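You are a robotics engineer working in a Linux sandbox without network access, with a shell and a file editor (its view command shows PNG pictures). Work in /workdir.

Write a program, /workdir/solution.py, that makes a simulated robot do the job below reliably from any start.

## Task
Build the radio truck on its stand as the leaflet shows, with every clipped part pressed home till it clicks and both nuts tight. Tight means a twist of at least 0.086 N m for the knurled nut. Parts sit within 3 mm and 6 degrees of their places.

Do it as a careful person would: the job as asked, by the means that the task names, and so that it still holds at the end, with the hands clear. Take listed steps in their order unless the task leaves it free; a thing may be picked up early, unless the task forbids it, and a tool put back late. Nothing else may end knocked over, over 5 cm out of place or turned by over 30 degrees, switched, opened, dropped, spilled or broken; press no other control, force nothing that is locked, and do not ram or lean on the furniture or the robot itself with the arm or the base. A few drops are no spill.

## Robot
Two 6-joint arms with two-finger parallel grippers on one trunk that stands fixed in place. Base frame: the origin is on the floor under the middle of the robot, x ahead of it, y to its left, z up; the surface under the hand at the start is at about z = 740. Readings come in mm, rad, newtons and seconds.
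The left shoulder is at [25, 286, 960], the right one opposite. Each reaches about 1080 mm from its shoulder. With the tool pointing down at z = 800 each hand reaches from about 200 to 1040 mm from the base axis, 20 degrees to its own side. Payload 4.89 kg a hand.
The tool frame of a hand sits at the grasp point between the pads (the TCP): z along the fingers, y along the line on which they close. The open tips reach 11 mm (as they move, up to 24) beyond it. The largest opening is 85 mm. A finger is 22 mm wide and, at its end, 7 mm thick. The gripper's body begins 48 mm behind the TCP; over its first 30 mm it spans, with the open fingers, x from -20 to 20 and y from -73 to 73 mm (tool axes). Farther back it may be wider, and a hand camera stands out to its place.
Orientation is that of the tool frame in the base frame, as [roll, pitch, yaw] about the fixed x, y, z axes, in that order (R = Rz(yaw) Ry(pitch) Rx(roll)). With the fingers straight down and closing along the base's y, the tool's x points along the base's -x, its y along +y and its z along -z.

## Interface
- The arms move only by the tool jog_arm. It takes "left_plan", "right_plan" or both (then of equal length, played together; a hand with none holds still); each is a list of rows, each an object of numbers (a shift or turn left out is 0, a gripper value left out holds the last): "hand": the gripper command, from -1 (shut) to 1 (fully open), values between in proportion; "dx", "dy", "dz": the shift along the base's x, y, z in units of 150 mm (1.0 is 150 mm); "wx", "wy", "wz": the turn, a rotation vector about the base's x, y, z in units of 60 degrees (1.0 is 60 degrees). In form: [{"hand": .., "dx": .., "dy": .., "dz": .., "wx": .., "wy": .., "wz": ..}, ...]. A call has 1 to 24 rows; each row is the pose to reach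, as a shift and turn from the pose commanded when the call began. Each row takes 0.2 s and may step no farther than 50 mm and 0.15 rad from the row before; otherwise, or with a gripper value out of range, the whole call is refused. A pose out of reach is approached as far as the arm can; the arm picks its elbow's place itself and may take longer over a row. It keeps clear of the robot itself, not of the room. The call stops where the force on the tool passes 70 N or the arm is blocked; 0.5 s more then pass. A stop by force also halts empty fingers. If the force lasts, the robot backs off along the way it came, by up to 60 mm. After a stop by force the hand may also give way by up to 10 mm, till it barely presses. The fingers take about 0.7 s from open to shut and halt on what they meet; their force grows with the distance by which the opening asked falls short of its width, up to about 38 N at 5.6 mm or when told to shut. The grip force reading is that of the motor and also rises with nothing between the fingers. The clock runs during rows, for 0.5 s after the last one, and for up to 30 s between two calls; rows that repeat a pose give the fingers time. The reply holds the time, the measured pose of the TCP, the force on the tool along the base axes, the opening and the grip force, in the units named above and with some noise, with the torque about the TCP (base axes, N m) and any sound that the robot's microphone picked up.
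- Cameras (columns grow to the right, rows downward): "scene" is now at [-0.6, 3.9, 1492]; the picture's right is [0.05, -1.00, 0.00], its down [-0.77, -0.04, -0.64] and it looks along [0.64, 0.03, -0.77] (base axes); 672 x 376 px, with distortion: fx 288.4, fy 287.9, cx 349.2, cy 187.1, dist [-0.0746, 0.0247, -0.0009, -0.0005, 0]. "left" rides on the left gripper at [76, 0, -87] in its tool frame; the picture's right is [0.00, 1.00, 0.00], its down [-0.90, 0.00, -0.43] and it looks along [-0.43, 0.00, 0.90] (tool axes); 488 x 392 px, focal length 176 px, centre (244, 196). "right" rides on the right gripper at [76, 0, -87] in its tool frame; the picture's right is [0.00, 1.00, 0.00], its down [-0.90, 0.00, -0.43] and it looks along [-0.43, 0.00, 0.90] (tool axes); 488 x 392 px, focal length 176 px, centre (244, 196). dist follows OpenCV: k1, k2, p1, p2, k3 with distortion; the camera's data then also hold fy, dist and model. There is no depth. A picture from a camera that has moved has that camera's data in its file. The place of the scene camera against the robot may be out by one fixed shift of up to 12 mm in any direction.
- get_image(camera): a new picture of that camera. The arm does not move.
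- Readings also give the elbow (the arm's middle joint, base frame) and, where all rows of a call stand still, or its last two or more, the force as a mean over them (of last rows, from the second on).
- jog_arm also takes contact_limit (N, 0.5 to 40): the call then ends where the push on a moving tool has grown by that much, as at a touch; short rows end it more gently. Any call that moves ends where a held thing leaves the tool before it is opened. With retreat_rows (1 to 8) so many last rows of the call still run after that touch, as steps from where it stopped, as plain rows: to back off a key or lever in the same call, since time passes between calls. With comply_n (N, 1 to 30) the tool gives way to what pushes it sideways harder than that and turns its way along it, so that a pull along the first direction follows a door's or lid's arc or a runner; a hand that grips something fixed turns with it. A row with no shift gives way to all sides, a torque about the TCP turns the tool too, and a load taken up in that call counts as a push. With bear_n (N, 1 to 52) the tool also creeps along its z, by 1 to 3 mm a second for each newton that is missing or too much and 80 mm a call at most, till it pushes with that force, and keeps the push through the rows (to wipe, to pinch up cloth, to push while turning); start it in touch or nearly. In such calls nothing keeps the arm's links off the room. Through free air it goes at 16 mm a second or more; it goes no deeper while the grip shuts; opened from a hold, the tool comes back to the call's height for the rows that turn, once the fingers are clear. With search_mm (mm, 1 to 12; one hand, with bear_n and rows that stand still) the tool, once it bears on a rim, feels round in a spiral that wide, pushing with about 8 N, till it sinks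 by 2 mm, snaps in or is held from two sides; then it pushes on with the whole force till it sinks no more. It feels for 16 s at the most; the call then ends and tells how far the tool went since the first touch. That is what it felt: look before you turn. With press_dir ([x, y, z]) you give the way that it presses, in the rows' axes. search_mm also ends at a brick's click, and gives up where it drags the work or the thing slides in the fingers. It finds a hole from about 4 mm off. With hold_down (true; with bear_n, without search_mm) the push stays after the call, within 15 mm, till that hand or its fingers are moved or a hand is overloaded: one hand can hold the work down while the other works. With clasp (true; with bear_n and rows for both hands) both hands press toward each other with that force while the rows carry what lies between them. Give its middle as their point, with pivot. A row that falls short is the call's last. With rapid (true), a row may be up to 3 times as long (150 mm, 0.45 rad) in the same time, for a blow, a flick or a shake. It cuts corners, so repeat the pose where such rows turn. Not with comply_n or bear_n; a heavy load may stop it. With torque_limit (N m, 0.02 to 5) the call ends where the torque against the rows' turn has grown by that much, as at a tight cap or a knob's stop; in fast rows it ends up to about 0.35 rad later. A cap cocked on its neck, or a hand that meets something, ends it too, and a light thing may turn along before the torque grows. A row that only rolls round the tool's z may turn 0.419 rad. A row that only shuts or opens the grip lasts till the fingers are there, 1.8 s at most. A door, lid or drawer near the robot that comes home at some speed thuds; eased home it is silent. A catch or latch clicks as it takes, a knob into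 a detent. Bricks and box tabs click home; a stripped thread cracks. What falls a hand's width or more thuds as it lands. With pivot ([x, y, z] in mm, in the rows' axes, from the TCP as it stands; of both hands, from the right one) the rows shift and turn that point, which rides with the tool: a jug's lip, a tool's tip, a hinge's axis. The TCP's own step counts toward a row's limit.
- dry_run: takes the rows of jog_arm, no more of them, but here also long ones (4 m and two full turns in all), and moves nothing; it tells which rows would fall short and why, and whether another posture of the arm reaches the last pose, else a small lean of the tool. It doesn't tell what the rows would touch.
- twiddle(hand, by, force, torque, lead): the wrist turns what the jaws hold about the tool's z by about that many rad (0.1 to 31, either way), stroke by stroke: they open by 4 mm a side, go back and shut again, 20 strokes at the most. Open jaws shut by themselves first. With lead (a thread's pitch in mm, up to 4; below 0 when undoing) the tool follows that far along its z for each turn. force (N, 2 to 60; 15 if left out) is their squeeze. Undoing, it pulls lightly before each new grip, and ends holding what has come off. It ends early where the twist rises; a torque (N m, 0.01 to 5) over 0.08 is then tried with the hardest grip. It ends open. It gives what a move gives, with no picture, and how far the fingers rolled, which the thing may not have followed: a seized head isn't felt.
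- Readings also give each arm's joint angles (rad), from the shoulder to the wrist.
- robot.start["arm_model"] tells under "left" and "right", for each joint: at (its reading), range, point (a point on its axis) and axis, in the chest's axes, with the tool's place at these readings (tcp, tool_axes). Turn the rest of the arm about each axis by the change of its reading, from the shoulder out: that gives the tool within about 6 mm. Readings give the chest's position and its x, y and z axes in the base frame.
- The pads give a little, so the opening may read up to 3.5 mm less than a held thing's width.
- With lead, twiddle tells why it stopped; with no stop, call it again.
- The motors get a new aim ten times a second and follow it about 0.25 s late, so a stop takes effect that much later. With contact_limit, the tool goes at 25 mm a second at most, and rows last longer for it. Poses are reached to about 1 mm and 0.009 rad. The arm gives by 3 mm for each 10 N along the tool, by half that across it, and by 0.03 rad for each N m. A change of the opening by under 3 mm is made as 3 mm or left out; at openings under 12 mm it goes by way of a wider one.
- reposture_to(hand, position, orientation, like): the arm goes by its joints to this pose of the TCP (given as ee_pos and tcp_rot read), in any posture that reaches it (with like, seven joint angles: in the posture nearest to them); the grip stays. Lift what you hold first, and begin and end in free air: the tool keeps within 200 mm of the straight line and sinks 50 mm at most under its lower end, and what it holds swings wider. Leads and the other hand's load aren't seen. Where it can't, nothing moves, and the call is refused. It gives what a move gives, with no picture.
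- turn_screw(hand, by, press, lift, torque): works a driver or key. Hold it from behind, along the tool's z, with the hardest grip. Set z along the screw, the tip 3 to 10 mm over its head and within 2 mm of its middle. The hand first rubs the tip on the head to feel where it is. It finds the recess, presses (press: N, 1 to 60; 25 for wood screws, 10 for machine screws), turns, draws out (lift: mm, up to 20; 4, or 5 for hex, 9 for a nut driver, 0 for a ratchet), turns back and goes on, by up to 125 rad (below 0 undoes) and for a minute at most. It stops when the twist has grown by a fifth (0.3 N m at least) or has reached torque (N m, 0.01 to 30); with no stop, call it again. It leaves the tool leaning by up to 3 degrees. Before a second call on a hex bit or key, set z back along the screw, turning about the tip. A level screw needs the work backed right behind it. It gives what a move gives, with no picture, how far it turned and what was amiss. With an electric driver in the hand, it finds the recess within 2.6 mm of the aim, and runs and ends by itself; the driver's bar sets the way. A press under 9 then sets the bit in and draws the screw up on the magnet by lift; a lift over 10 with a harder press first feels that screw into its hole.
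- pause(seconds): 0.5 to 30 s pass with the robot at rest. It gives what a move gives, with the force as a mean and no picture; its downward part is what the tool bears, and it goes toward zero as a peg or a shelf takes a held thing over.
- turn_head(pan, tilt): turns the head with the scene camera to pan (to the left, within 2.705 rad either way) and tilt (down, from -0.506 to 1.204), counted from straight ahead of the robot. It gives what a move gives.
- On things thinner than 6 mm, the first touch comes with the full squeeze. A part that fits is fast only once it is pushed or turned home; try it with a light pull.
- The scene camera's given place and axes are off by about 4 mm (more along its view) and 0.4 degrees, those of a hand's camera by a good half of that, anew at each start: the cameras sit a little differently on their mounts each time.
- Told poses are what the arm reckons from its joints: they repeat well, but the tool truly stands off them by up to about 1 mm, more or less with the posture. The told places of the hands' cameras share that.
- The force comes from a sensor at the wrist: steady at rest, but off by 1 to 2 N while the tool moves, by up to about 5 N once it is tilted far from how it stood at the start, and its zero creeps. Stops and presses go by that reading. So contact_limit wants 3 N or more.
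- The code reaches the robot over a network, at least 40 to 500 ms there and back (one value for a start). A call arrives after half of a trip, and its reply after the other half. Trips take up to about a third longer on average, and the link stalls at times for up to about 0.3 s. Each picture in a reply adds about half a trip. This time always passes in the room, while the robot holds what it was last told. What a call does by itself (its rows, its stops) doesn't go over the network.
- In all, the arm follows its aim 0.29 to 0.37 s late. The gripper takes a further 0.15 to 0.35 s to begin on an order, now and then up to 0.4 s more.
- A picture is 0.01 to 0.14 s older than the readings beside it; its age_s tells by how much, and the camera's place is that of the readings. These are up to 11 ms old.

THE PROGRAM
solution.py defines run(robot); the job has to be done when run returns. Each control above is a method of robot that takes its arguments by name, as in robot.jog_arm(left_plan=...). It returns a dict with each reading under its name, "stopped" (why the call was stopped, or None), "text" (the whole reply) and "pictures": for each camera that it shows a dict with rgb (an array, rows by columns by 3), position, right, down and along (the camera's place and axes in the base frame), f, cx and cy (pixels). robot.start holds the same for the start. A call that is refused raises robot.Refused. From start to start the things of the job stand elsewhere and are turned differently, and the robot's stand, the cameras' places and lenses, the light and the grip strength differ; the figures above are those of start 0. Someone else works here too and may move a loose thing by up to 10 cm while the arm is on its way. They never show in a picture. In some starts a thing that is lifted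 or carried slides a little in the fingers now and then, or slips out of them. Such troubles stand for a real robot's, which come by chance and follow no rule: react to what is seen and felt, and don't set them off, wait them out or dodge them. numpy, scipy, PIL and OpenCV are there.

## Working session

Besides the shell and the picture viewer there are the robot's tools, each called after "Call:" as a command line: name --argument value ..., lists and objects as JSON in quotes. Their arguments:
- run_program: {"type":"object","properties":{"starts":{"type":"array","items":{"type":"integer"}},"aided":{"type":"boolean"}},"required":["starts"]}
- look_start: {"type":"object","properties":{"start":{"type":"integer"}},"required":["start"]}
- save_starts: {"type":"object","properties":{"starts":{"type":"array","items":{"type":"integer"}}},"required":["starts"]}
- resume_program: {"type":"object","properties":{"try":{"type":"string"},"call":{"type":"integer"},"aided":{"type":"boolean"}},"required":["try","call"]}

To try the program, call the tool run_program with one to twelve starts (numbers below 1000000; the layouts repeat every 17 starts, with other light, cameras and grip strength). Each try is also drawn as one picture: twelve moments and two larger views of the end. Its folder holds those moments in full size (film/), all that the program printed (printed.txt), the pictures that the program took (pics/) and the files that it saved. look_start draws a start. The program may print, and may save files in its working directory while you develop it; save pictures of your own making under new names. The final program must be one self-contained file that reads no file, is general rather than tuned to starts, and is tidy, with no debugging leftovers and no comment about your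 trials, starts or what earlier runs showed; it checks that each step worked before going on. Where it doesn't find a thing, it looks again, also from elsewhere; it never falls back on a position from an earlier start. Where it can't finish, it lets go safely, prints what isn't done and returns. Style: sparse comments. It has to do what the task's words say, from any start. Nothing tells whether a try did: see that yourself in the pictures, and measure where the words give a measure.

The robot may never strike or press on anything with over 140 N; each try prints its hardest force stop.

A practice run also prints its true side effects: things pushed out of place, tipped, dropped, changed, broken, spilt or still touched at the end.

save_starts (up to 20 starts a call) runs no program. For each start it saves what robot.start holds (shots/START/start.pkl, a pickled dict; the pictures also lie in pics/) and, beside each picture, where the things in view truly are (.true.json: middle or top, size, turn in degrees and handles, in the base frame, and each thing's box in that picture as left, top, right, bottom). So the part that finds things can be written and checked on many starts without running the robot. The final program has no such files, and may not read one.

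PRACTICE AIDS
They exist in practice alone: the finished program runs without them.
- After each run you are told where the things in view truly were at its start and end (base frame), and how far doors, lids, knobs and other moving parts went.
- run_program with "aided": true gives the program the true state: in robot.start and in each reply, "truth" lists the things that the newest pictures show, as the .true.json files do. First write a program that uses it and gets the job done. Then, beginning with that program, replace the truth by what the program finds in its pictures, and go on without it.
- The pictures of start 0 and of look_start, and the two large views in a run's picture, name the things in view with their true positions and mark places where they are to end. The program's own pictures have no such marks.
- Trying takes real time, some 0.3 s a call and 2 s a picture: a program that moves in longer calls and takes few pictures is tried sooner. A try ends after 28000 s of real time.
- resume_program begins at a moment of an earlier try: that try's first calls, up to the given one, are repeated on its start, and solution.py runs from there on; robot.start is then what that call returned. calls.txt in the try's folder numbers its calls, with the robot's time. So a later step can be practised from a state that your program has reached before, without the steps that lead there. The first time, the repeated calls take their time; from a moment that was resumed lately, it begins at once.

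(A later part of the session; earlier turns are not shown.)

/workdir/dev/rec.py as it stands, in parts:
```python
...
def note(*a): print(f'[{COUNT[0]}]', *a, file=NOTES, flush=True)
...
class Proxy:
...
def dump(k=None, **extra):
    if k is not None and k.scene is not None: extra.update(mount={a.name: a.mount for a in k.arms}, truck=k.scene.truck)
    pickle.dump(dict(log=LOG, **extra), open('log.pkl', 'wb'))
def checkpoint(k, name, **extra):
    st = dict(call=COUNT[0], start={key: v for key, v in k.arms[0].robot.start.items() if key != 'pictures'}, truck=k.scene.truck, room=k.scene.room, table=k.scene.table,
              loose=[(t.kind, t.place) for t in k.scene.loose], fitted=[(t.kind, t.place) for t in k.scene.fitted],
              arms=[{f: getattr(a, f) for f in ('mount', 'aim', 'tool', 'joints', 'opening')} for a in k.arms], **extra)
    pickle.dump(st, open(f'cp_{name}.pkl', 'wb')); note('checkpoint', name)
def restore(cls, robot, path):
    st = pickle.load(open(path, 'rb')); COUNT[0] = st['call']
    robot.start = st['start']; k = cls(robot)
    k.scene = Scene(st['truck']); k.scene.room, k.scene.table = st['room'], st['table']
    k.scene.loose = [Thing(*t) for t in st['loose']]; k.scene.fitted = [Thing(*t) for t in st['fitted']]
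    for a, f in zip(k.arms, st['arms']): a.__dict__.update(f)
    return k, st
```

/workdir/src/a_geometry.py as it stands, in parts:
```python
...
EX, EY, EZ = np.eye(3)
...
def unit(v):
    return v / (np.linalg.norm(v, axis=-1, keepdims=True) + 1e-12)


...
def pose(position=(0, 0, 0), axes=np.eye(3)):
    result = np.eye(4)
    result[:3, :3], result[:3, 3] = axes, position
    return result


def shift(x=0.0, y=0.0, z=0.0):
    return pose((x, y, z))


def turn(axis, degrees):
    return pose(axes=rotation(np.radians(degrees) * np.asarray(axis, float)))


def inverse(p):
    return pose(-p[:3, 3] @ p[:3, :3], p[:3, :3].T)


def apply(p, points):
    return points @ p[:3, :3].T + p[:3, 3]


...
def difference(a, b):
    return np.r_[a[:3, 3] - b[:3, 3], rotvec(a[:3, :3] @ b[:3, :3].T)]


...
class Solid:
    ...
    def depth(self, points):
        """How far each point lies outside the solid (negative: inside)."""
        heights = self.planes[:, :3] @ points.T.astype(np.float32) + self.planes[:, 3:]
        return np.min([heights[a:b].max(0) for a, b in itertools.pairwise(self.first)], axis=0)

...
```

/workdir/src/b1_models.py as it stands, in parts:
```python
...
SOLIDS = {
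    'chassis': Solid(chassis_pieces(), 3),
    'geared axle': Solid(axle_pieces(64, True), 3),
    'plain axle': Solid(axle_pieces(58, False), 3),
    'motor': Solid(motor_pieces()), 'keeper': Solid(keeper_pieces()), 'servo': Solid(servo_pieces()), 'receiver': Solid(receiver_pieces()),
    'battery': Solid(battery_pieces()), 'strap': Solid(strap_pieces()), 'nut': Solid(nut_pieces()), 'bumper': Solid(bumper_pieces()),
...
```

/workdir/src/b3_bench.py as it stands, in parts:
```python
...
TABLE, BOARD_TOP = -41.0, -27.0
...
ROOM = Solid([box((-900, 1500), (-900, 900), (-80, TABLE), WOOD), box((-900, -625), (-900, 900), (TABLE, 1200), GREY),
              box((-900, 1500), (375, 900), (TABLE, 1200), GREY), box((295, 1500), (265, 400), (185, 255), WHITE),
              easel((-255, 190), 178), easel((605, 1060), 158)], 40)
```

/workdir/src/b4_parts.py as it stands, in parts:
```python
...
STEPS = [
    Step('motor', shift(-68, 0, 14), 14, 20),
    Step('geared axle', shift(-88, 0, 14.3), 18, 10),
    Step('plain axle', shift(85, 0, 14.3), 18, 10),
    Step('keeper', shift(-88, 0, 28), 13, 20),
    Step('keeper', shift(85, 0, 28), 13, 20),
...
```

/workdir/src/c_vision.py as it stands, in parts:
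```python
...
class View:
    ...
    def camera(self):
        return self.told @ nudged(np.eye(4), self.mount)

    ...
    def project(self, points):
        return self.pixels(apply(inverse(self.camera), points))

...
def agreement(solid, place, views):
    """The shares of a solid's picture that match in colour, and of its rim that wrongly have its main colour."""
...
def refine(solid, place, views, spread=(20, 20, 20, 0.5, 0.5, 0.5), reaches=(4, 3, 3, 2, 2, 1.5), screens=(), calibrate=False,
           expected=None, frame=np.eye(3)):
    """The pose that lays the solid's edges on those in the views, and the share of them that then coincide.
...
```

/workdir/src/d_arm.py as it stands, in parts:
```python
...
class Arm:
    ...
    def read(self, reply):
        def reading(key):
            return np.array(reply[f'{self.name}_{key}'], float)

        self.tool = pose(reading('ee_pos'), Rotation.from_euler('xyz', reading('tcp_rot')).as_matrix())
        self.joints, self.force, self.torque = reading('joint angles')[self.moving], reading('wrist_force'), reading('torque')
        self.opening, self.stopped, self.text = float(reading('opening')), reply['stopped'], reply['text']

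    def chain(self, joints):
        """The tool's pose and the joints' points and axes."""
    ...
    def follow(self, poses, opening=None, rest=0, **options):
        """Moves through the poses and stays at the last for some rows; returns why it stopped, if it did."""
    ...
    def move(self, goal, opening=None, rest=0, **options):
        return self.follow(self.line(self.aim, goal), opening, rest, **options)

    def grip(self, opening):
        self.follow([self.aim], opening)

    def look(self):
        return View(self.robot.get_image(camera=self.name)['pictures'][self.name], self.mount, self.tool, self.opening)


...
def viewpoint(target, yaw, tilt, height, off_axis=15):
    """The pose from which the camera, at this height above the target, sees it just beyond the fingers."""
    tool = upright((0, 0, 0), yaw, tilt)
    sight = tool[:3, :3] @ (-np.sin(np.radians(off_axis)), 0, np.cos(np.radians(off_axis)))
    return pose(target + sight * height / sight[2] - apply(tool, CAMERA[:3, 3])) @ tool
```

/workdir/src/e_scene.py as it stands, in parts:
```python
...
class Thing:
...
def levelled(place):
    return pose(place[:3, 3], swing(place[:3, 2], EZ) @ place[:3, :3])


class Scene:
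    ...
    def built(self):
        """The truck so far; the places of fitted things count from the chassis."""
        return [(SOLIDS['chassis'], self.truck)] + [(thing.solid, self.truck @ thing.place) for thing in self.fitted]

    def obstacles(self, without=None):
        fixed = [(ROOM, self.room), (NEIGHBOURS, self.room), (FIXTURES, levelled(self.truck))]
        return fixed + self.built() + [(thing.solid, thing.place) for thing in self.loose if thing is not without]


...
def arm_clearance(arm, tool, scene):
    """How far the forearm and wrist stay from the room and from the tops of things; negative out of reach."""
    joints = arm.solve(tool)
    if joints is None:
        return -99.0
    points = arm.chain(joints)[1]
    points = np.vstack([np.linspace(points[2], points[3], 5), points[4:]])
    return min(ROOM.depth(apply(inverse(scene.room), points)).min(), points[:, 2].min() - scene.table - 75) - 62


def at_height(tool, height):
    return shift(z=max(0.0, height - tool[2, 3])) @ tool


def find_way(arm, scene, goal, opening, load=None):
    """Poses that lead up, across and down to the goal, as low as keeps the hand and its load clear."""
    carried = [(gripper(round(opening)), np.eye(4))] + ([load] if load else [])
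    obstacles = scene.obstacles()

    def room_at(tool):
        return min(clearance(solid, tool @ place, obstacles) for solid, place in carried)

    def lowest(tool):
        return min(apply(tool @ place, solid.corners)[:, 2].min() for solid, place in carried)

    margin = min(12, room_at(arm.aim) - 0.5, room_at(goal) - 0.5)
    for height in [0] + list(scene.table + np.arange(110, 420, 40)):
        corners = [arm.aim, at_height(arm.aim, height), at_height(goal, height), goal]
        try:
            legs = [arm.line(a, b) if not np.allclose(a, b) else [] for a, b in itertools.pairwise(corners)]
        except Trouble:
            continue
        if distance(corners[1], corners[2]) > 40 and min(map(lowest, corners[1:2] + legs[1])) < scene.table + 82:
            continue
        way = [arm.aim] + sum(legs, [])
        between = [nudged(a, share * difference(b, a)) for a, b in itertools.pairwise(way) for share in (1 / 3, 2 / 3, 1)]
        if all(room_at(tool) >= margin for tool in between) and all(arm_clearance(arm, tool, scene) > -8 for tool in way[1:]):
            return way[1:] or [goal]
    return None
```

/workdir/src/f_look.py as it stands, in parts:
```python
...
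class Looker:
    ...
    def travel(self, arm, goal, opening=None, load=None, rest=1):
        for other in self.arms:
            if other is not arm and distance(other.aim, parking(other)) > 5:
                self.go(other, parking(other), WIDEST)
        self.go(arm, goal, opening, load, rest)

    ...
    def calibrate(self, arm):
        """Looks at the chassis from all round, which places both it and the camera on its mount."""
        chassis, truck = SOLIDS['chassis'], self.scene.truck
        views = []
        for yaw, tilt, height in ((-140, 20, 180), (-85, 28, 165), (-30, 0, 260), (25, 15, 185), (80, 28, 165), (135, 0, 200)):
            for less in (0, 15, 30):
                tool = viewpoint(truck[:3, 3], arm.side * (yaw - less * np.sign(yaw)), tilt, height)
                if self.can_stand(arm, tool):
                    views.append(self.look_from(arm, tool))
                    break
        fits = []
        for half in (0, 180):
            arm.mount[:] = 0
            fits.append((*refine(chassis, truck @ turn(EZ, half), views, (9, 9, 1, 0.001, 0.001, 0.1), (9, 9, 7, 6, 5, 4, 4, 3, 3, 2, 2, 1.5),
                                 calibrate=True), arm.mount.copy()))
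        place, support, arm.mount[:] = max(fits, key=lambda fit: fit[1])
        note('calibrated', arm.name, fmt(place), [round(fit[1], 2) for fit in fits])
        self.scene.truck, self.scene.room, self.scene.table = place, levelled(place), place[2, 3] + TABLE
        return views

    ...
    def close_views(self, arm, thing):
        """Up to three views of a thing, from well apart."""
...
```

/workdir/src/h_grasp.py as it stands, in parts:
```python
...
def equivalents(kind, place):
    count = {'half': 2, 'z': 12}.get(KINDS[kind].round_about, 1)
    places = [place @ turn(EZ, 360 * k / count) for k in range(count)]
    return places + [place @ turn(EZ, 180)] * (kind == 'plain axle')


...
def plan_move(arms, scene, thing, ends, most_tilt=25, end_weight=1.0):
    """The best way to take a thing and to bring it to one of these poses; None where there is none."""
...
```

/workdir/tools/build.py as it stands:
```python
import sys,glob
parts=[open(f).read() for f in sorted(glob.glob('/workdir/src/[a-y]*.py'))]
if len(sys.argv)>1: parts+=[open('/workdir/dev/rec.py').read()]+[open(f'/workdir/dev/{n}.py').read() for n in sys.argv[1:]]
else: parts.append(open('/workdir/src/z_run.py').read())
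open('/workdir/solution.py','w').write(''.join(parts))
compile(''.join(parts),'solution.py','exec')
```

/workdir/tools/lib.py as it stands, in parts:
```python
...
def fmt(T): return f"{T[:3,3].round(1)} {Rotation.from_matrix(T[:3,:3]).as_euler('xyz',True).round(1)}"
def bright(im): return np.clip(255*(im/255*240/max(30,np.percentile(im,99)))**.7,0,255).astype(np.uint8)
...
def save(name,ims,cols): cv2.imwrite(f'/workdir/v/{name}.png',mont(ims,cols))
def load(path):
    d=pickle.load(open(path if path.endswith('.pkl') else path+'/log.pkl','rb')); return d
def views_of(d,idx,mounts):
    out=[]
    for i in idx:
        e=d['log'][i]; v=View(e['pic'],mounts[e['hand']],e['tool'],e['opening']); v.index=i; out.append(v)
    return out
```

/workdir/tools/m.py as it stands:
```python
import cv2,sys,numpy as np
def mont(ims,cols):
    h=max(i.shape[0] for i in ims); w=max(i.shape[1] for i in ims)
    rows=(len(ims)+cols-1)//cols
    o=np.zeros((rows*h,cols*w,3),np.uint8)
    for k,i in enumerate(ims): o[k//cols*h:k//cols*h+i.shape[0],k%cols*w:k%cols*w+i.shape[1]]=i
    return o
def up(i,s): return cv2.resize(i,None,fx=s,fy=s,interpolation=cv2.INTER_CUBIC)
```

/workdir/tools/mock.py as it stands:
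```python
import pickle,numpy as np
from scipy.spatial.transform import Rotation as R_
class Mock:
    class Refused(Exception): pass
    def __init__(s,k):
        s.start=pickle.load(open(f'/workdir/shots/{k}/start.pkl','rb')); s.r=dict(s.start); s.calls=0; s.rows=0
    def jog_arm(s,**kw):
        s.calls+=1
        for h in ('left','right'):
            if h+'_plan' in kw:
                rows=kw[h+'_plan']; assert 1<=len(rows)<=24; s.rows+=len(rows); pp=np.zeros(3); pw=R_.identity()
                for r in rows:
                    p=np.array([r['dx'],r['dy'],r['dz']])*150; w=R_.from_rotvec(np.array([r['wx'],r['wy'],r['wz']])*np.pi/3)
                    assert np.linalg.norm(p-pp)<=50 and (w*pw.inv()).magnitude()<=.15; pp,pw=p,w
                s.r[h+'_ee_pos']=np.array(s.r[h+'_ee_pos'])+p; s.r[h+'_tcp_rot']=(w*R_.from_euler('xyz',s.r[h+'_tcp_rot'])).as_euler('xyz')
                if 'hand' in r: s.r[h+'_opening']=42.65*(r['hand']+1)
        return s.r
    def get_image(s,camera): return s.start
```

```bash
cd /workdir; python - <<'E'
s=open('src/e_scene.py').read()
old=s[s.index("    points = arm.chain(joints)[1]\n"):s.index("def at_height(")]
new='''    _, _, elbow, wrist, knuckle, flange = arm.chain(joints)[1]
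    outward, last = unit(wrist - knuckle), flange - 100 * tool[:3, 2]
    balls = np.vstack([np.linspace(elbow, wrist, 5), elbow + 60 * outward, wrist + 35 * outward, knuckle, last, last - 25 * tool[:3, 2], flange])
    return min(ROOM.depth(apply(inverse(scene.room), balls)).min(), balls[:, 2].min() - scene.table - 75) - 62


'''
s=s.replace(old,new).replace("scene) > -8 for tool","scene) > -4 for tool")
s=s.replace('''    def obstacles(self''','''    def assembly(self):
        """The truck so far as one solid."""
        return Solid(SOLIDS['chassis'].pieces + [(apply(thing.place, points), colour) for thing in self.fitted for points, colour in thing.solid.pieces], 3)

    def obstacles(self''')
open('src/e_scene.py','w').write(s)
s=open('src/f_look.py').read()
old=s[s.index("        fits = []\n        for half"):s.index("        note('calibrated'")]
new='''
        def fit(guess):
            arm.mount[:] = 0
            guess = pose((*guess[:2, 3], self.scene.table - TABLE), levelled(guess)[:3, :3])
            return *refine(chassis, guess, views, (9, 9, 0.7, 0.001, 0.001, 0.1), (9, 9, 7, 6, 5, 4, 4, 3, 3, 2, 2, 1.5), calibrate=True), arm.mount.copy()

        fits = [fit(truck @ turn(EZ, yaw)) for yaw in (0, -2, 2, -4, 4)]
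        place = max(fits, key=lambda entry: entry[1])[0]
        fits += [fit(place), fit(place @ turn(EZ, 180))]
        place, support, arm.mount[:] = max(fits, key=lambda entry: entry[1])
'''
s=s.replace(old,new)
open('src/f_look.py','w').write(s)
E
cat > src/i_build.py <<'E'


# ---------------------------------------------------------------- handling

class Builder(Looker):
    def pick(self, plan, thing):
        arm, tool = plan.arm, plan.start @ plan.grasp.tool
        self.travel(arm, tool @ shift(z=-40), plan.opening, rest=2)
        view = arm.look()
        place, support = refine(thing.solid, plan.start, [view], (1, 1, 0.3, 0.01, 0.01, 0.03), (3, 2, 2, 1.5))
        note('hover', view.index, difference(place, plan.start) * [1, 1, 1, 57, 57, 57], round(support, 2), agreement(thing.solid, place, [view]))
        arm.move(tool @ shift(z=-14))
        arm.move(tool, rest=1, contact_limit=6)
        note('at', difference(arm.tool, tool) * [1, 1, 1, 57, 57, 57], arm.force)
        held = inverse(arm.tool) @ plan.start
        arm.grip(0)
        note('gripped', arm.opening, plan.grasp.width, arm.force)
        self.scene.loose.remove(thing)
        arm.move(shift(z=25) @ arm.aim)
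        nominal = inverse(plan.grasp.tool)
        return pose((held[0, 3], nominal[1, 3], held[2, 3]), nominal[:3, :3])

    def sight(self, arm, solid, held):
        """Finds the held part and the truck in one picture."""
        view = arm.look()
        tool = view.tool
        assembly = self.scene.assembly()
        place, support = refine(solid, tool @ held, [view], (1.5, 0.3, 1.5, 0.02, 0.08, 0.02), (4, 3, 2, 2, 1.5), frame=tool[:3, :3])
        truck, other = refine(assembly, self.scene.truck, [view], (2, 2, 0.3, 0.001, 0.001, 0.02), (5, 3, 2, 2, 1.5), [(solid, place)])
        note('sight', view.index, 'held', difference(inverse(tool) @ place, held) * [1, 1, 1, 57, 57, 57], round(support, 2),
             'truck', difference(truck, self.scene.truck) * [1, 1, 1, 57, 57, 57], round(other, 2))
        self.scene.truck = truck
        return inverse(tool) @ place
E
cat > dev/x.py <<'E'
def rel(k,arm,held): return fmt(inverse(k.scene.truck)@arm.tool@held)
def fetch(k,step):
    seat=k.scene.truck@step.seat; solid=SOLIDS[step.kind]
    thing=max((t for t in k.scene.loose if t.kind==step.kind),key=lambda t:t.place[2,2])
    t0=time.process_time()
    plan=plan_move(k.arms,k.scene,thing,equivalents(step.kind,seat))
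    note('=====',step.kind,plan.arm.name,fmt(plan.grasp.tool),round(plan.cost,1),round(time.process_time()-t0,1))
    arm=plan.arm; end=inverse(k.scene.truck)@plan.end
    held=k.pick(plan,thing)
    k.travel(arm,k.scene.truck@shift(z=step.entry+8)@end@inverse(held),None,(solid,held),rest=2)
    held=k.sight(arm,solid,held)
    return arm,held,end,plan
def insert(k,step,arm,held,end,plan,search=False):
    goal=k.scene.truck@end@inverse(held)
    arm.move(shift(z=step.entry+2)@goal,rest=2); note('above',rel(k,arm,held),arm.force)
    arm.move(shift(z=-4)@goal,contact_limit=4); note('touch',rel(k,arm,held),arm.force,arm.torque)
    arm.follow([arm.aim],rest=6,bear_n=step.force,press_dir=[0,0,-1]); note('borne',rel(k,arm,held),arm.force,arm.torque)
    arm.look()
def leave(k,step,arm,plan,end):
    arm.grip(plan.grasp.width+6); note('released',fmt(arm.tool),arm.force)
    arm.move(shift(z=50)@arm.aim,rest=1)
    views=k.close_views(arm,Thing(step.kind,k.scene.truck@end))
    truck,_=refine(k.scene.assembly(),k.scene.truck,views,(2,2,.5,.001,.001,.02),screens=[(SOLIDS[step.kind],k.scene.truck@end)])
    place,sup=refine(SOLIDS[step.kind],truck@end,views,(5,5,5,.1,.1,.1),screens=k.scene.built())
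    note('result',[v.index for v in views],fmt(inverse(truck)@place),round(sup,2),'truck',fmt(truck))
    k.scene.truck=truck; k.scene.fitted.append(Thing(step.kind,end))
E
cat > dev/e2.py <<'E'
def run(robot):
    robot=Proxy(robot); k,st=restore(Builder,robot,'/workdir/runs/010_start0/cp_close.pkl')
    try:
        for i in range(0,3):
            step=STEPS[i]
            arm,held,end,plan=fetch(k,step)
            insert(k,step,arm,held,end,plan)
            leave(k,step,arm,plan,end)
            checkpoint(k,str(i+1))
    finally:
        dump(k)
E
python tools/build.py x e2; tail -12 runs/010_start0/notes.txt; python - <<'E'
exec(open('/workdir/tools/lib.py').read())
from mock import Mock
def fake(path):
    st=pickle.load(open(path,'rb')); r=Mock(0); r.start=st['start']; k=Builder(r)
    k.scene=Scene(st['truck']); k.scene.loose=[Thing(*t) for t in st['loose']]; return k
k=fake('runs/010_start0/cp_close.pkl')
for step in STEPS:
    thing=max((t for t in k.scene.loose if t.kind==step.kind),key=lambda t:t.place[2,2]); t0=time.time()
    plan=plan_move(k.arms,k.scene,thing,equivalents(step.kind,k.scene.truck@step.seat))
    print(step.kind,plan and (plan.arm.name,fmt(plan.grasp.tool),round(plan.cost,1)),round(time.time()-t0,1))
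    k.scene.loose.remove(thing); k.scene.fitted.append(Thing(step.kind,step.seat))
E
```

```text
      [ 567.1 -285.6  755.4] [ -0.5   0.9 112.7] 0.84 0.57 
      [ 567.  -285.5  755.4] [ -0.4   0.5 112.8] 0.84 0.57 
      [ 567.  -285.6  755.4] [ -0.3   0.6 112.8] 0.84 0.57
[176] body 3 [ 782.4 -305.3  776.4] [  -3.6   -2.4 -116.2] 
      [ 782.6 -307.   773.6] [  -7.7   -2.2 -119. ] 0.75 0.64 
      [ 782.9 -306.9  774.3] [  -6.1   -2.9 -118.3] 0.73 0.53 
      [ 782.6 -307.4  774. ] [ 6.5  1.6 60.8] 0.60 0.46
[182] lamp bar 3 [ 576.8 -428.4  750.4] [ -8.9 -49.1 -79.6] 
      [ 578.8 -429.8  746.2] [-147.    90.   129.7] 0.50 0.78 
      [ 578.8 -429.8  746.2] [-147.    90.   129.7] 0.50 0.78 
      [ 578.7 -429.7  746. ] [ -0.   -0.  -83.1] 0.46 0.66
[182] checkpoint close
motor ('left', '[ 5.   0.  17.4] [180.   0. 180.]', np.float64(4.4)) 0.9
geared axle ('left', '[  0.  -51.6  40.1] [180.   0. 180.]', np.float64(1.6)) 0.3
plain axle ('left', '[  0.  -48.6  40.4] [180.   0. 180.]', np.float64(1.7)) 0.5
keeper ('left', '[ 0.   0.  27.6] [180.   0.   0.]', np.float64(1.3)) 0.2
keeper ('left', '[-5.4  0.  29.1] [180.  20. 180.]', np.float64(6.6)) 3.8
receiver None 7.3
servo ('left', '[ 0.   0.  20.5] [180.   0. 180.]', np.float64(7.9)) 2.9
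battery ('left', '[ 0.   0.  20.6] [180.   0.   0.]', np.float64(2.3)) 0.2
strap ('left', '[ 0.  0. 29.] [180.   0.   0.]', np.float64(1.4)) 0.2
nut ('right', '[ 0.   0.  23.5] [180.   0.   0.]', np.float64(1.4)) 0.7
nut None 5.9
bumper ('right', '[-2.5  0.  16.5] [180.   0.   0.]', np.float64(2.6)) 0.7
bumper ('right', '[ 0.   0.  18.5] [180.   0.   0.]', np.float64(4.0)) 1.5
body ('right', '[ 2.7  0.  25.5] [180.  20.   0.]', np.float64(4.4)) 0.4
stopper ('right', '[ 0.   0.  25.5] [180.   0.   0.]', np.float64(3.4)) 4.1
stopper None 0.5
aerial ('right', '[-7.3  0.  29.2] [180. -20.   0.]', np.float64(5.4)) 26.1
lamp bar None 0.1
spoiler ('right', '[ 0.   0.  38.7] [180.   0.  90.]', np.float64(2.4)) 0.3
```

Call:
resume_program --try "010_start0" --call 182 --aided true

```text
start 0: the program ran to its end; ended at 560 s after 62 calls; force stops 0; side effects: none; picture: runs/013_start0/film.png
truly, at the start (base frame, mm): geared axle middle [643.0, 257.0, 784.0], turned -7.0 degrees; plain axle middle [546.0, 477.0, 778.0], turned -17.0 degrees; battery pack middle [450.0, 255.0, 762.0], turned 134.0 degrees; battery strap middle [750.0, 391.0, 760.0], turned -97.0 degrees; truck body middle [783.0, -307.0, 780.0], turned -119.0 degrees; truck motor middle [472.0, 368.0, 766.0], turned 88.0 degrees; axle keeper middle [499.0, 95.0, 766.0], turned 31.0 degrees; axle keeper middle [467.0, 470.0, 759.0], turned 171.0 degrees; steering servo middle [427.0, 333.0, 755.0], turned 109.0 degrees; receiver middle [429.0, 75.0, 748.0], turned 174.0 degrees; knurled nut middle [406.0, -38.0, 746.0], turned 69.0 degrees; knurled nut middle [639.0, -17.0, 760.0], turned 81.0 degrees; bumper middle [559.0, -204.0, 762.0], turned 159.0 degrees; bumper middle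 [449.0, -282.0, 760.0], turned -71.0 degrees; post stopper middle [640.0, -230.0, 761.0], turned 103.0 degrees; post stopper middle [495.0, -32.0, 761.0], turned 117.0 degrees
truly, at the end (base frame, mm): geared axle middle [582.0, 127.0, 794.0], turned -90.0 degrees; plain axle middle [584.0, -46.0, 794.0], turned -90.0 degrees; battery pack middle [450.0, 255.0, 762.0], turned 134.0 degrees; battery strap middle [750.0, 391.0, 760.0], turned -97.0 degrees; truck body middle [783.0, -307.0, 780.0], turned -119.0 degrees; truck motor middle [583.0, 108.0, 794.0], turned -90.0 degrees; axle keeper middle [499.0, 95.0, 766.0], turned 31.0 degrees; axle keeper middle [467.0, 471.0, 759.0], turned 171.0 degrees; steering servo middle [427.0, 333.0, 755.0], turned 109.0 degrees; receiver middle [429.0, 75.0, 748.0], turned 174.0 degrees; knurled nut middle [406.0, -38.0, 746.0], turned 69.0 degrees; bumper middle [559.0, -204.0, 762.0], turned 159.0 degrees; bumper middle [449.0, -282.0, 760.0], turned -71.0 degrees; post stopper middle [495.0, -32.0, 761.0], turned 117.0 degrees; spoiler middle [567.0, -285.0, 771.0], turned 113.0 degrees; lamp bar middle [579.0, -430.0, 746.0], turned 144.0 degrees
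```

```bash
cd /workdir; cat $(ls -d runs/* | tail -1)/notes.txt
```

```text
[182] ===== motor left [ 5.   0.  17.4] [180.   0. 180.] 4.4 0.9
[185] hover 0 [-0.18  0.3  -0.    0.    0.01  0.19] 0.68 (0.7171527777777778, 0.0011397849462365592)
[187]     jog_arm {'contact_limit': 6} -> None | left joints allow a turn about the tool's z of: [4.363, -1.571]
[187] at [ 0.86  0.33  0.   -0.23 -0.08 -0.23] [-0.1 -0.4  0.9]
[188] gripped 41.8 42 [ 0.1 -0.4  1.3]
[192] sight 1 held [-0.27  0.07  0.12 -0.01 -0.71  0.09] 0.57 truck [ 0.01 -0.44  0.07 -0.01  0.01 -0.  ] 0.53
[193] above [-68.6   0.5  29.3] [-0.2  0.  -0.1] [-0.3 -0.7  0.6]
[194]     jog_arm {'contact_limit': 4} -> stopped in row 1 (left hand): the force on the tool changed by as much as was asked; the commanded pose now lies on the row's line, as far along as the tool got | left joints allow a turn about the tool's z of: [1.745, -4.189] stopped in row 1 (left hand): the force on the tool changed by as much as was asked; the commanded pose now lies on the row's line, as far along as the tool got
[194] touch [-68.5   0.6  13.6] [-0.2  0.  -0.1] [ 0.4 -0.5  1.7] [0.04 0.02 0.01]
[195]     jog_arm {'bear_n': 20, 'press_dir': [0, 0, -1]} -> None | left joints allow a turn about the tool's z of: [1.745, -4.189]
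[195] borne [-68.5   0.9  12.8] [-0.6  0.1 -0.2] [-3.8  1.5 20.1] [0.18 0.38 0.01]
[197] released [584.3 102.8 812.5] [-179.4   -0.9   89.9] [ 0.5 -0.4  3.1]
[204] result [3, 4, 5] [-68.8   0.7  13.1] [ 1.1  0.3 -0.4] 0.65 truck [582.7  40.  780.9] [  0.    0.1 -90.2]
[204] checkpoint 1
[204] ===== geared axle left [  0.  -51.6  40.1] [180.   0. 180.] 1.6 0.3
[206] hover 6 [ 0.42  0.33  0.16  0.45 -0.02  0.21] 0.52 (0.832765913331951, 0.001760299625468165)
[208]     jog_arm {'contact_limit': 6} -> None | left joints allow a turn about the tool's z of: [2.967, -2.967]
[208] at [-0.62 -0.16 -8.35  0.49 -0.17  0.19] [-0.2 -0.4  1.2]
[209] gripped 24.1 24.7 [-0.4 -0.3  1.4]
[212] sight 7 held [ 0.45  0.1  -1.47  0.81 -4.54  0.33] 0.49 truck [0.06 0.3  0.06 0.   0.   0.01] 0.6
[213] above [-87.3  -0.2  26.7] [ 0.7 -0.  -0.2] [ 0.  -0.1  0.3]
[214]     jog_arm {'contact_limit': 4} -> stopped in row 1 (left hand): the force on the tool changed by as much as was asked; the commanded pose now lies on the row's line, as far along as the tool got | left joints allow a turn about the tool's z of: [1.745, -4.189] stopped in row 1 (left hand): the force on the tool changed by as much as was asked; the commanded pose now lies on the row's line, as far along as the tool got
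[214] touch [-87.3   0.2  15.3] [ 0.9 -0.  -0.1] [0.1 0.  1.7] [-0.02 -0.06  0.01]
[215]     jog_arm {'bear_n': 10, 'press_dir': [0, 0, -1]} -> None | left joints allow a turn about the tool's z of: [1.745, -4.189]
[215] borne [-87.3   0.2  15.4] [ 1.1 -0.  -0.1] [-1.9  1.   8.7] [-0.03 -0.16  0.01]
[217] released [530.1 125.8 825.3] [178.1  -4.6  90.1] [-2.4  1.   0.7]
[224] result [9, 10, 11] [-87.8  -0.8  13.4] [-0.5  3.5 -0.2] 0.53 truck [582.7  39.6 780.7] [  0.    0.1 -90.5]
[224] checkpoint 2
[224] ===== plain axle left [  0.  -48.6  40.4] [180.   0. 180.] 1.7 0.5
[226] hover 12 [ 0.29  0.48  0.17  0.21 -0.06 -0.01] 0.51 (0.7610092539039907, 0.0049640861931364725)
[228]     jog_arm {'contact_limit': 6} -> None | left joints allow a turn about the tool's z of: [2.269, -3.665]
[228] at [-0.08  0.16 -3.   -0.55 -0.01  0.2 ] [ 0.  -0.9  1. ]
[229] gripped 18.0 18.7 [-0.3 -0.8  1. ]
[232] sight 13 held [ 0.48  0.12 -1.09 -0.89 -1.64 -0.  ] 0.51 truck [ 0.74  0.06  0.32  0.01 -0.02 -0.06] 0.68
[233] above [84.2 -0.  30.3] [-0.4  0.2  0.3] [-0.5 -0.6  0.6]
[234]     jog_arm {'contact_limit': 4} -> stopped in row 1 (left hand): the force on the tool changed by as much as was asked; the commanded pose now lies on the row's line, as far along as the tool got | left joints allow a turn about the tool's z of: [1.92, -4.014] stopped in row 1 (left hand): the force on the tool changed by as much as was asked; the commanded pose now lies on the row's line, as far along as the tool got
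[234] touch [84.3  0.5 14.4] [-0.3  0.2  0.3] [-1.1 -0.5  1.6] [ 0.08 -0.17  0.01]
[235]     jog_arm {'bear_n': 10, 'press_dir': [0, 0, -1]} -> None | left joints allow a turn about the tool's z of: [1.92, -4.014]
[235] borne [84.6  0.5 14.1] [0.3 0.2 0.3] [-2.7  0.5  9.3] [ 0.14 -0.33  0.05]
[237] released [534.6 -46.4 831.8] [-179.4   -1.8   89.7] [-1.  -0.8  1.5]
[244] result [15, 16, 17] [85.4  0.7 13.6] [-0.2  6.8 -0.4] 0.52 truck [583.2  40.  781. ] [  0.    0.1 -89.8]
[244] checkpoint 3
```

```bash
cd /workdir; python - <<'E'
exec(open('/workdir/tools/lib.py').read())
d=load('runs/013_start0')
for i,e in enumerate(d['log']): print(i,e['call'],fmt(e['tool']),e['opening'])
vs=views_of(d,range(len(d['log'])),d['mount'])
print(fmt(viewpoint(np.array([583,108,795.]),0,22,135+.6*SOLIDS['motor'].radius)))
ims=[up(bright(vs[i].rgb[60:330,94:394,::-1]),2) for i in (0,1,2,3,7,8,13,14,16)]
save('a',ims,3)
E
sed -n 186,200p runs/013_start0/calls.txt | head -20
```

```text
0 185 [472.2 373.1 822.8] [-179.7   -0.2  -91.7] 56.5
1 192 [583.8 103.2 834.2] [-179.9    0.    89.9] 41.8
2 196 [584.1 103.  811.3] [-179.4   -0.9   89.8] 41.8
3 200 [589.3 114.4 884.1] [179.3  22.2  45.1] 85.3
4 202 [573.6 110.2 884.1] [179.4  22.3 165.2] 85.3
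5 204 [582.4  98.1 884.3] [179.4  22.1 -89.9] 85.3
6 206 [635.9 205.6 855.1] [179.6   0.1 173.5] 38.5
7 212 [530.7 129.2 845.6] [179.5   0.2  90. ] 24.1
8 216 [530.5 125.4 825.3] [178.   -4.6  90.1] 24.1
9 220 [604.5 150.5 916.1] [-179.4   22.2   45.2] 85.3
10 222 [553.8 135.9 916.4] [-179.6   22.2  165.1] 85.3
11 224 [582.8  98.6 916. ] [-179.4   22.1  -89.8] 85.3
12 226 [535.3 442.5 860.9] [-171.1    0.2  163.2] 33.1
13 232 [533.4 -45.  854.1] [-179.5    0.1   89.7] 18.0
14 236 [534.8 -46.4 831.4] [-179.4   -1.9   89.8] 18.0
15 240 [602.  -25.6 911.7] [-179.3   22.2   44.9] 85.3
16 242 [555.4 -38.  911.8] [-179.4   22.3  164.6] 85.3
17 244 [582.3 -72.4 911.8] [-179.    22.3  -90.1] 85.3
[573.5 108.  892.2] [180.  22. 180.]
186 433.4 s jog_arm
187 435.3 s jog_arm
188 437.9 s jog_arm
189 439.2 s jog_arm
190 445.4 s jog_arm
191 447.5 s jog_arm
192 448.0 s get_image
193 450.0 s jog_arm
194 452.1 s jog_arm
195 454.6 s jog_arm
196 455.0 s get_image
197 458.3 s jog_arm
198 460.0 s jog_arm
199 463.0 s jog_arm
200 463.5 s get_image
```

View /workdir/v/a.png

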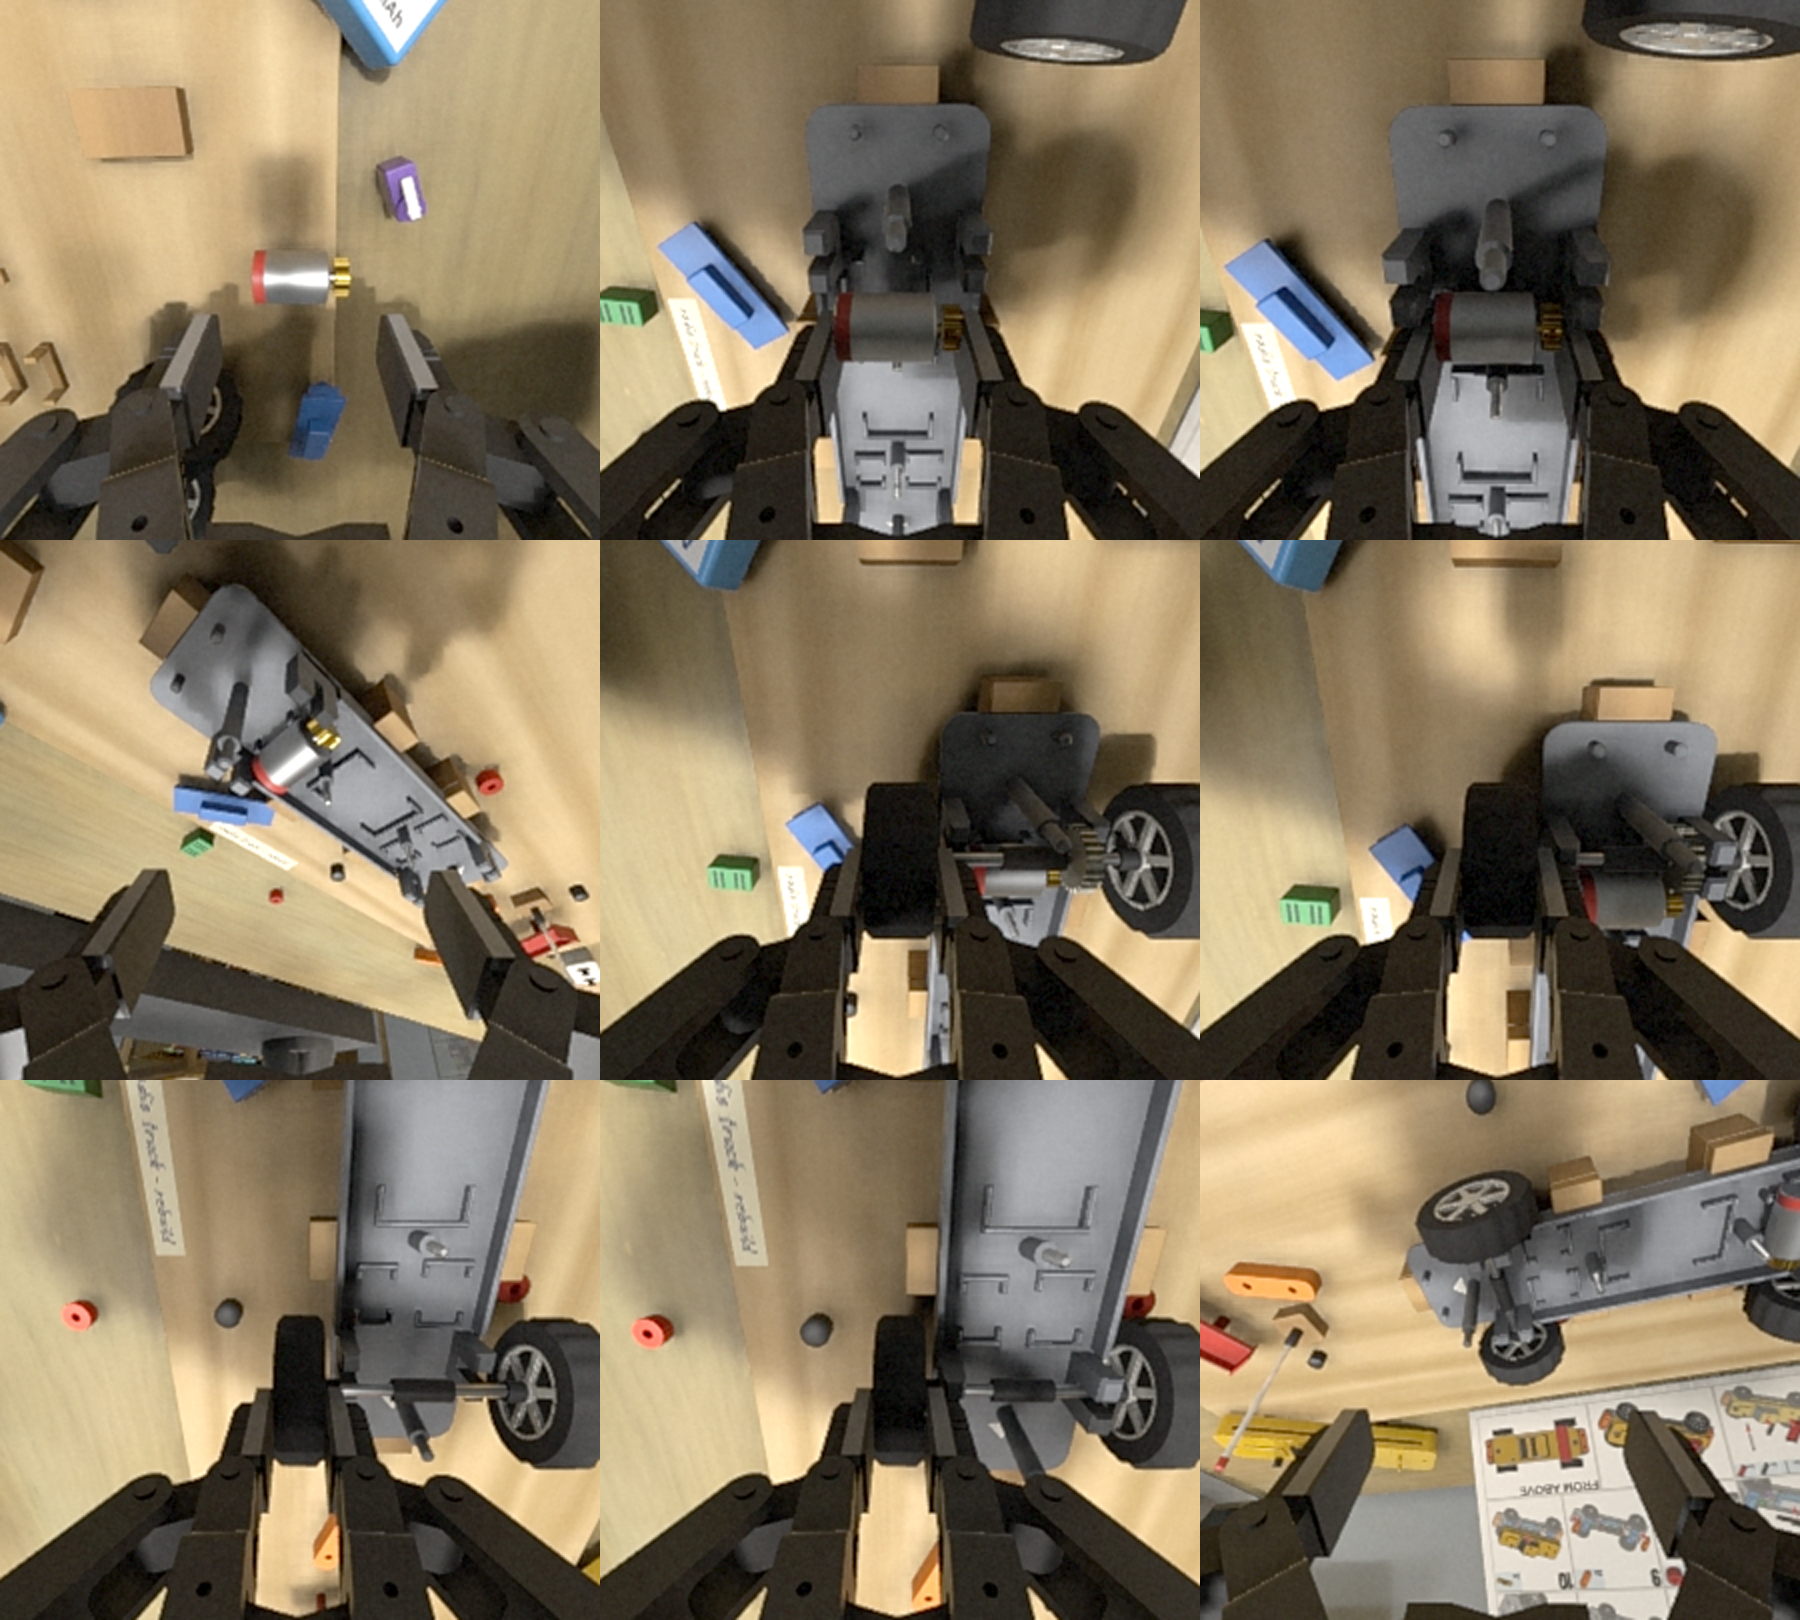

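```bash
cd /workdir; cat >> tools/lib.py <<'E'
def ortho(views,T,xr,yr,z,sc=6,grid=10):
    X,Y=np.meshgrid(np.arange(xr[0],xr[1],1/sc),np.arange(yr[1],yr[0],-1/sc)); P=apply(T,np.stack([X,Y,np.full_like(X,z)],-1))
    tot=0;w=1e-6
    for v in views:
        q=v.project(P).astype(np.float32); im=cv2.remap(v.rgb[...,::-1].astype(np.float32),q,None,cv2.INTER_CUBIC); f=cv2.remap(v.free,q,None,cv2.INTER_NEAREST)[...,None]*(100/np.linalg.norm(P-v.camera[:3,3],axis=-1,keepdims=True))**3
        tot=tot+np.log(im.clip(0)+10)*f; w=w+f
    im=tot/w; im=im-cv2.GaussianBlur(im,(0,0),15*sc).mean(2,keepdims=True); im=np.clip(140+170*im,0,255).astype(np.uint8)
    for x in range(-(-xr[0]//grid)*grid,xr[1],grid):
        cv2.putText(im,str(x),(int((x-xr[0])*sc)-8,10),0,.35,(0,0,255),1)
        for y in range(-(-yr[0]//grid)*grid,yr[1],grid): cv2.circle(im,(int((x-xr[0])*sc),int((yr[1]-y)*sc)),1,(0,0,255),-1)
    for y in range(-(-yr[0]//grid)*grid,yr[1],grid): cv2.putText(im,str(y),(0,int((yr[1]-y)*sc)+3),0,.35,(0,0,255),1)
    return im
E
python - <<'E'
exec(open('/workdir/tools/lib.py').read())
cal=pickle.load(open('/tmp/cal.pkl','rb'))
out=[]
for z in (2,5):
    ims=[]
    for s,h in ((1,'right'),(3,'left'),(3,'right'),(6,'right'),(7,'left'),(2,'left')):
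        d=load(f'runs/009_start{s}'); vs=views_of(d,d['idx']['cal'+h],{h:cal[s,h][1]})
        ims.append(ortho(vs,cal[s,h][0],(-100,100),(-38,38),z,sc=8))
    out.append(np.clip((np.mean(ims,0)-140)*1.8+140,0,255).astype(np.uint8))
save('a',out,1)
E
```

```text
(no output)
```

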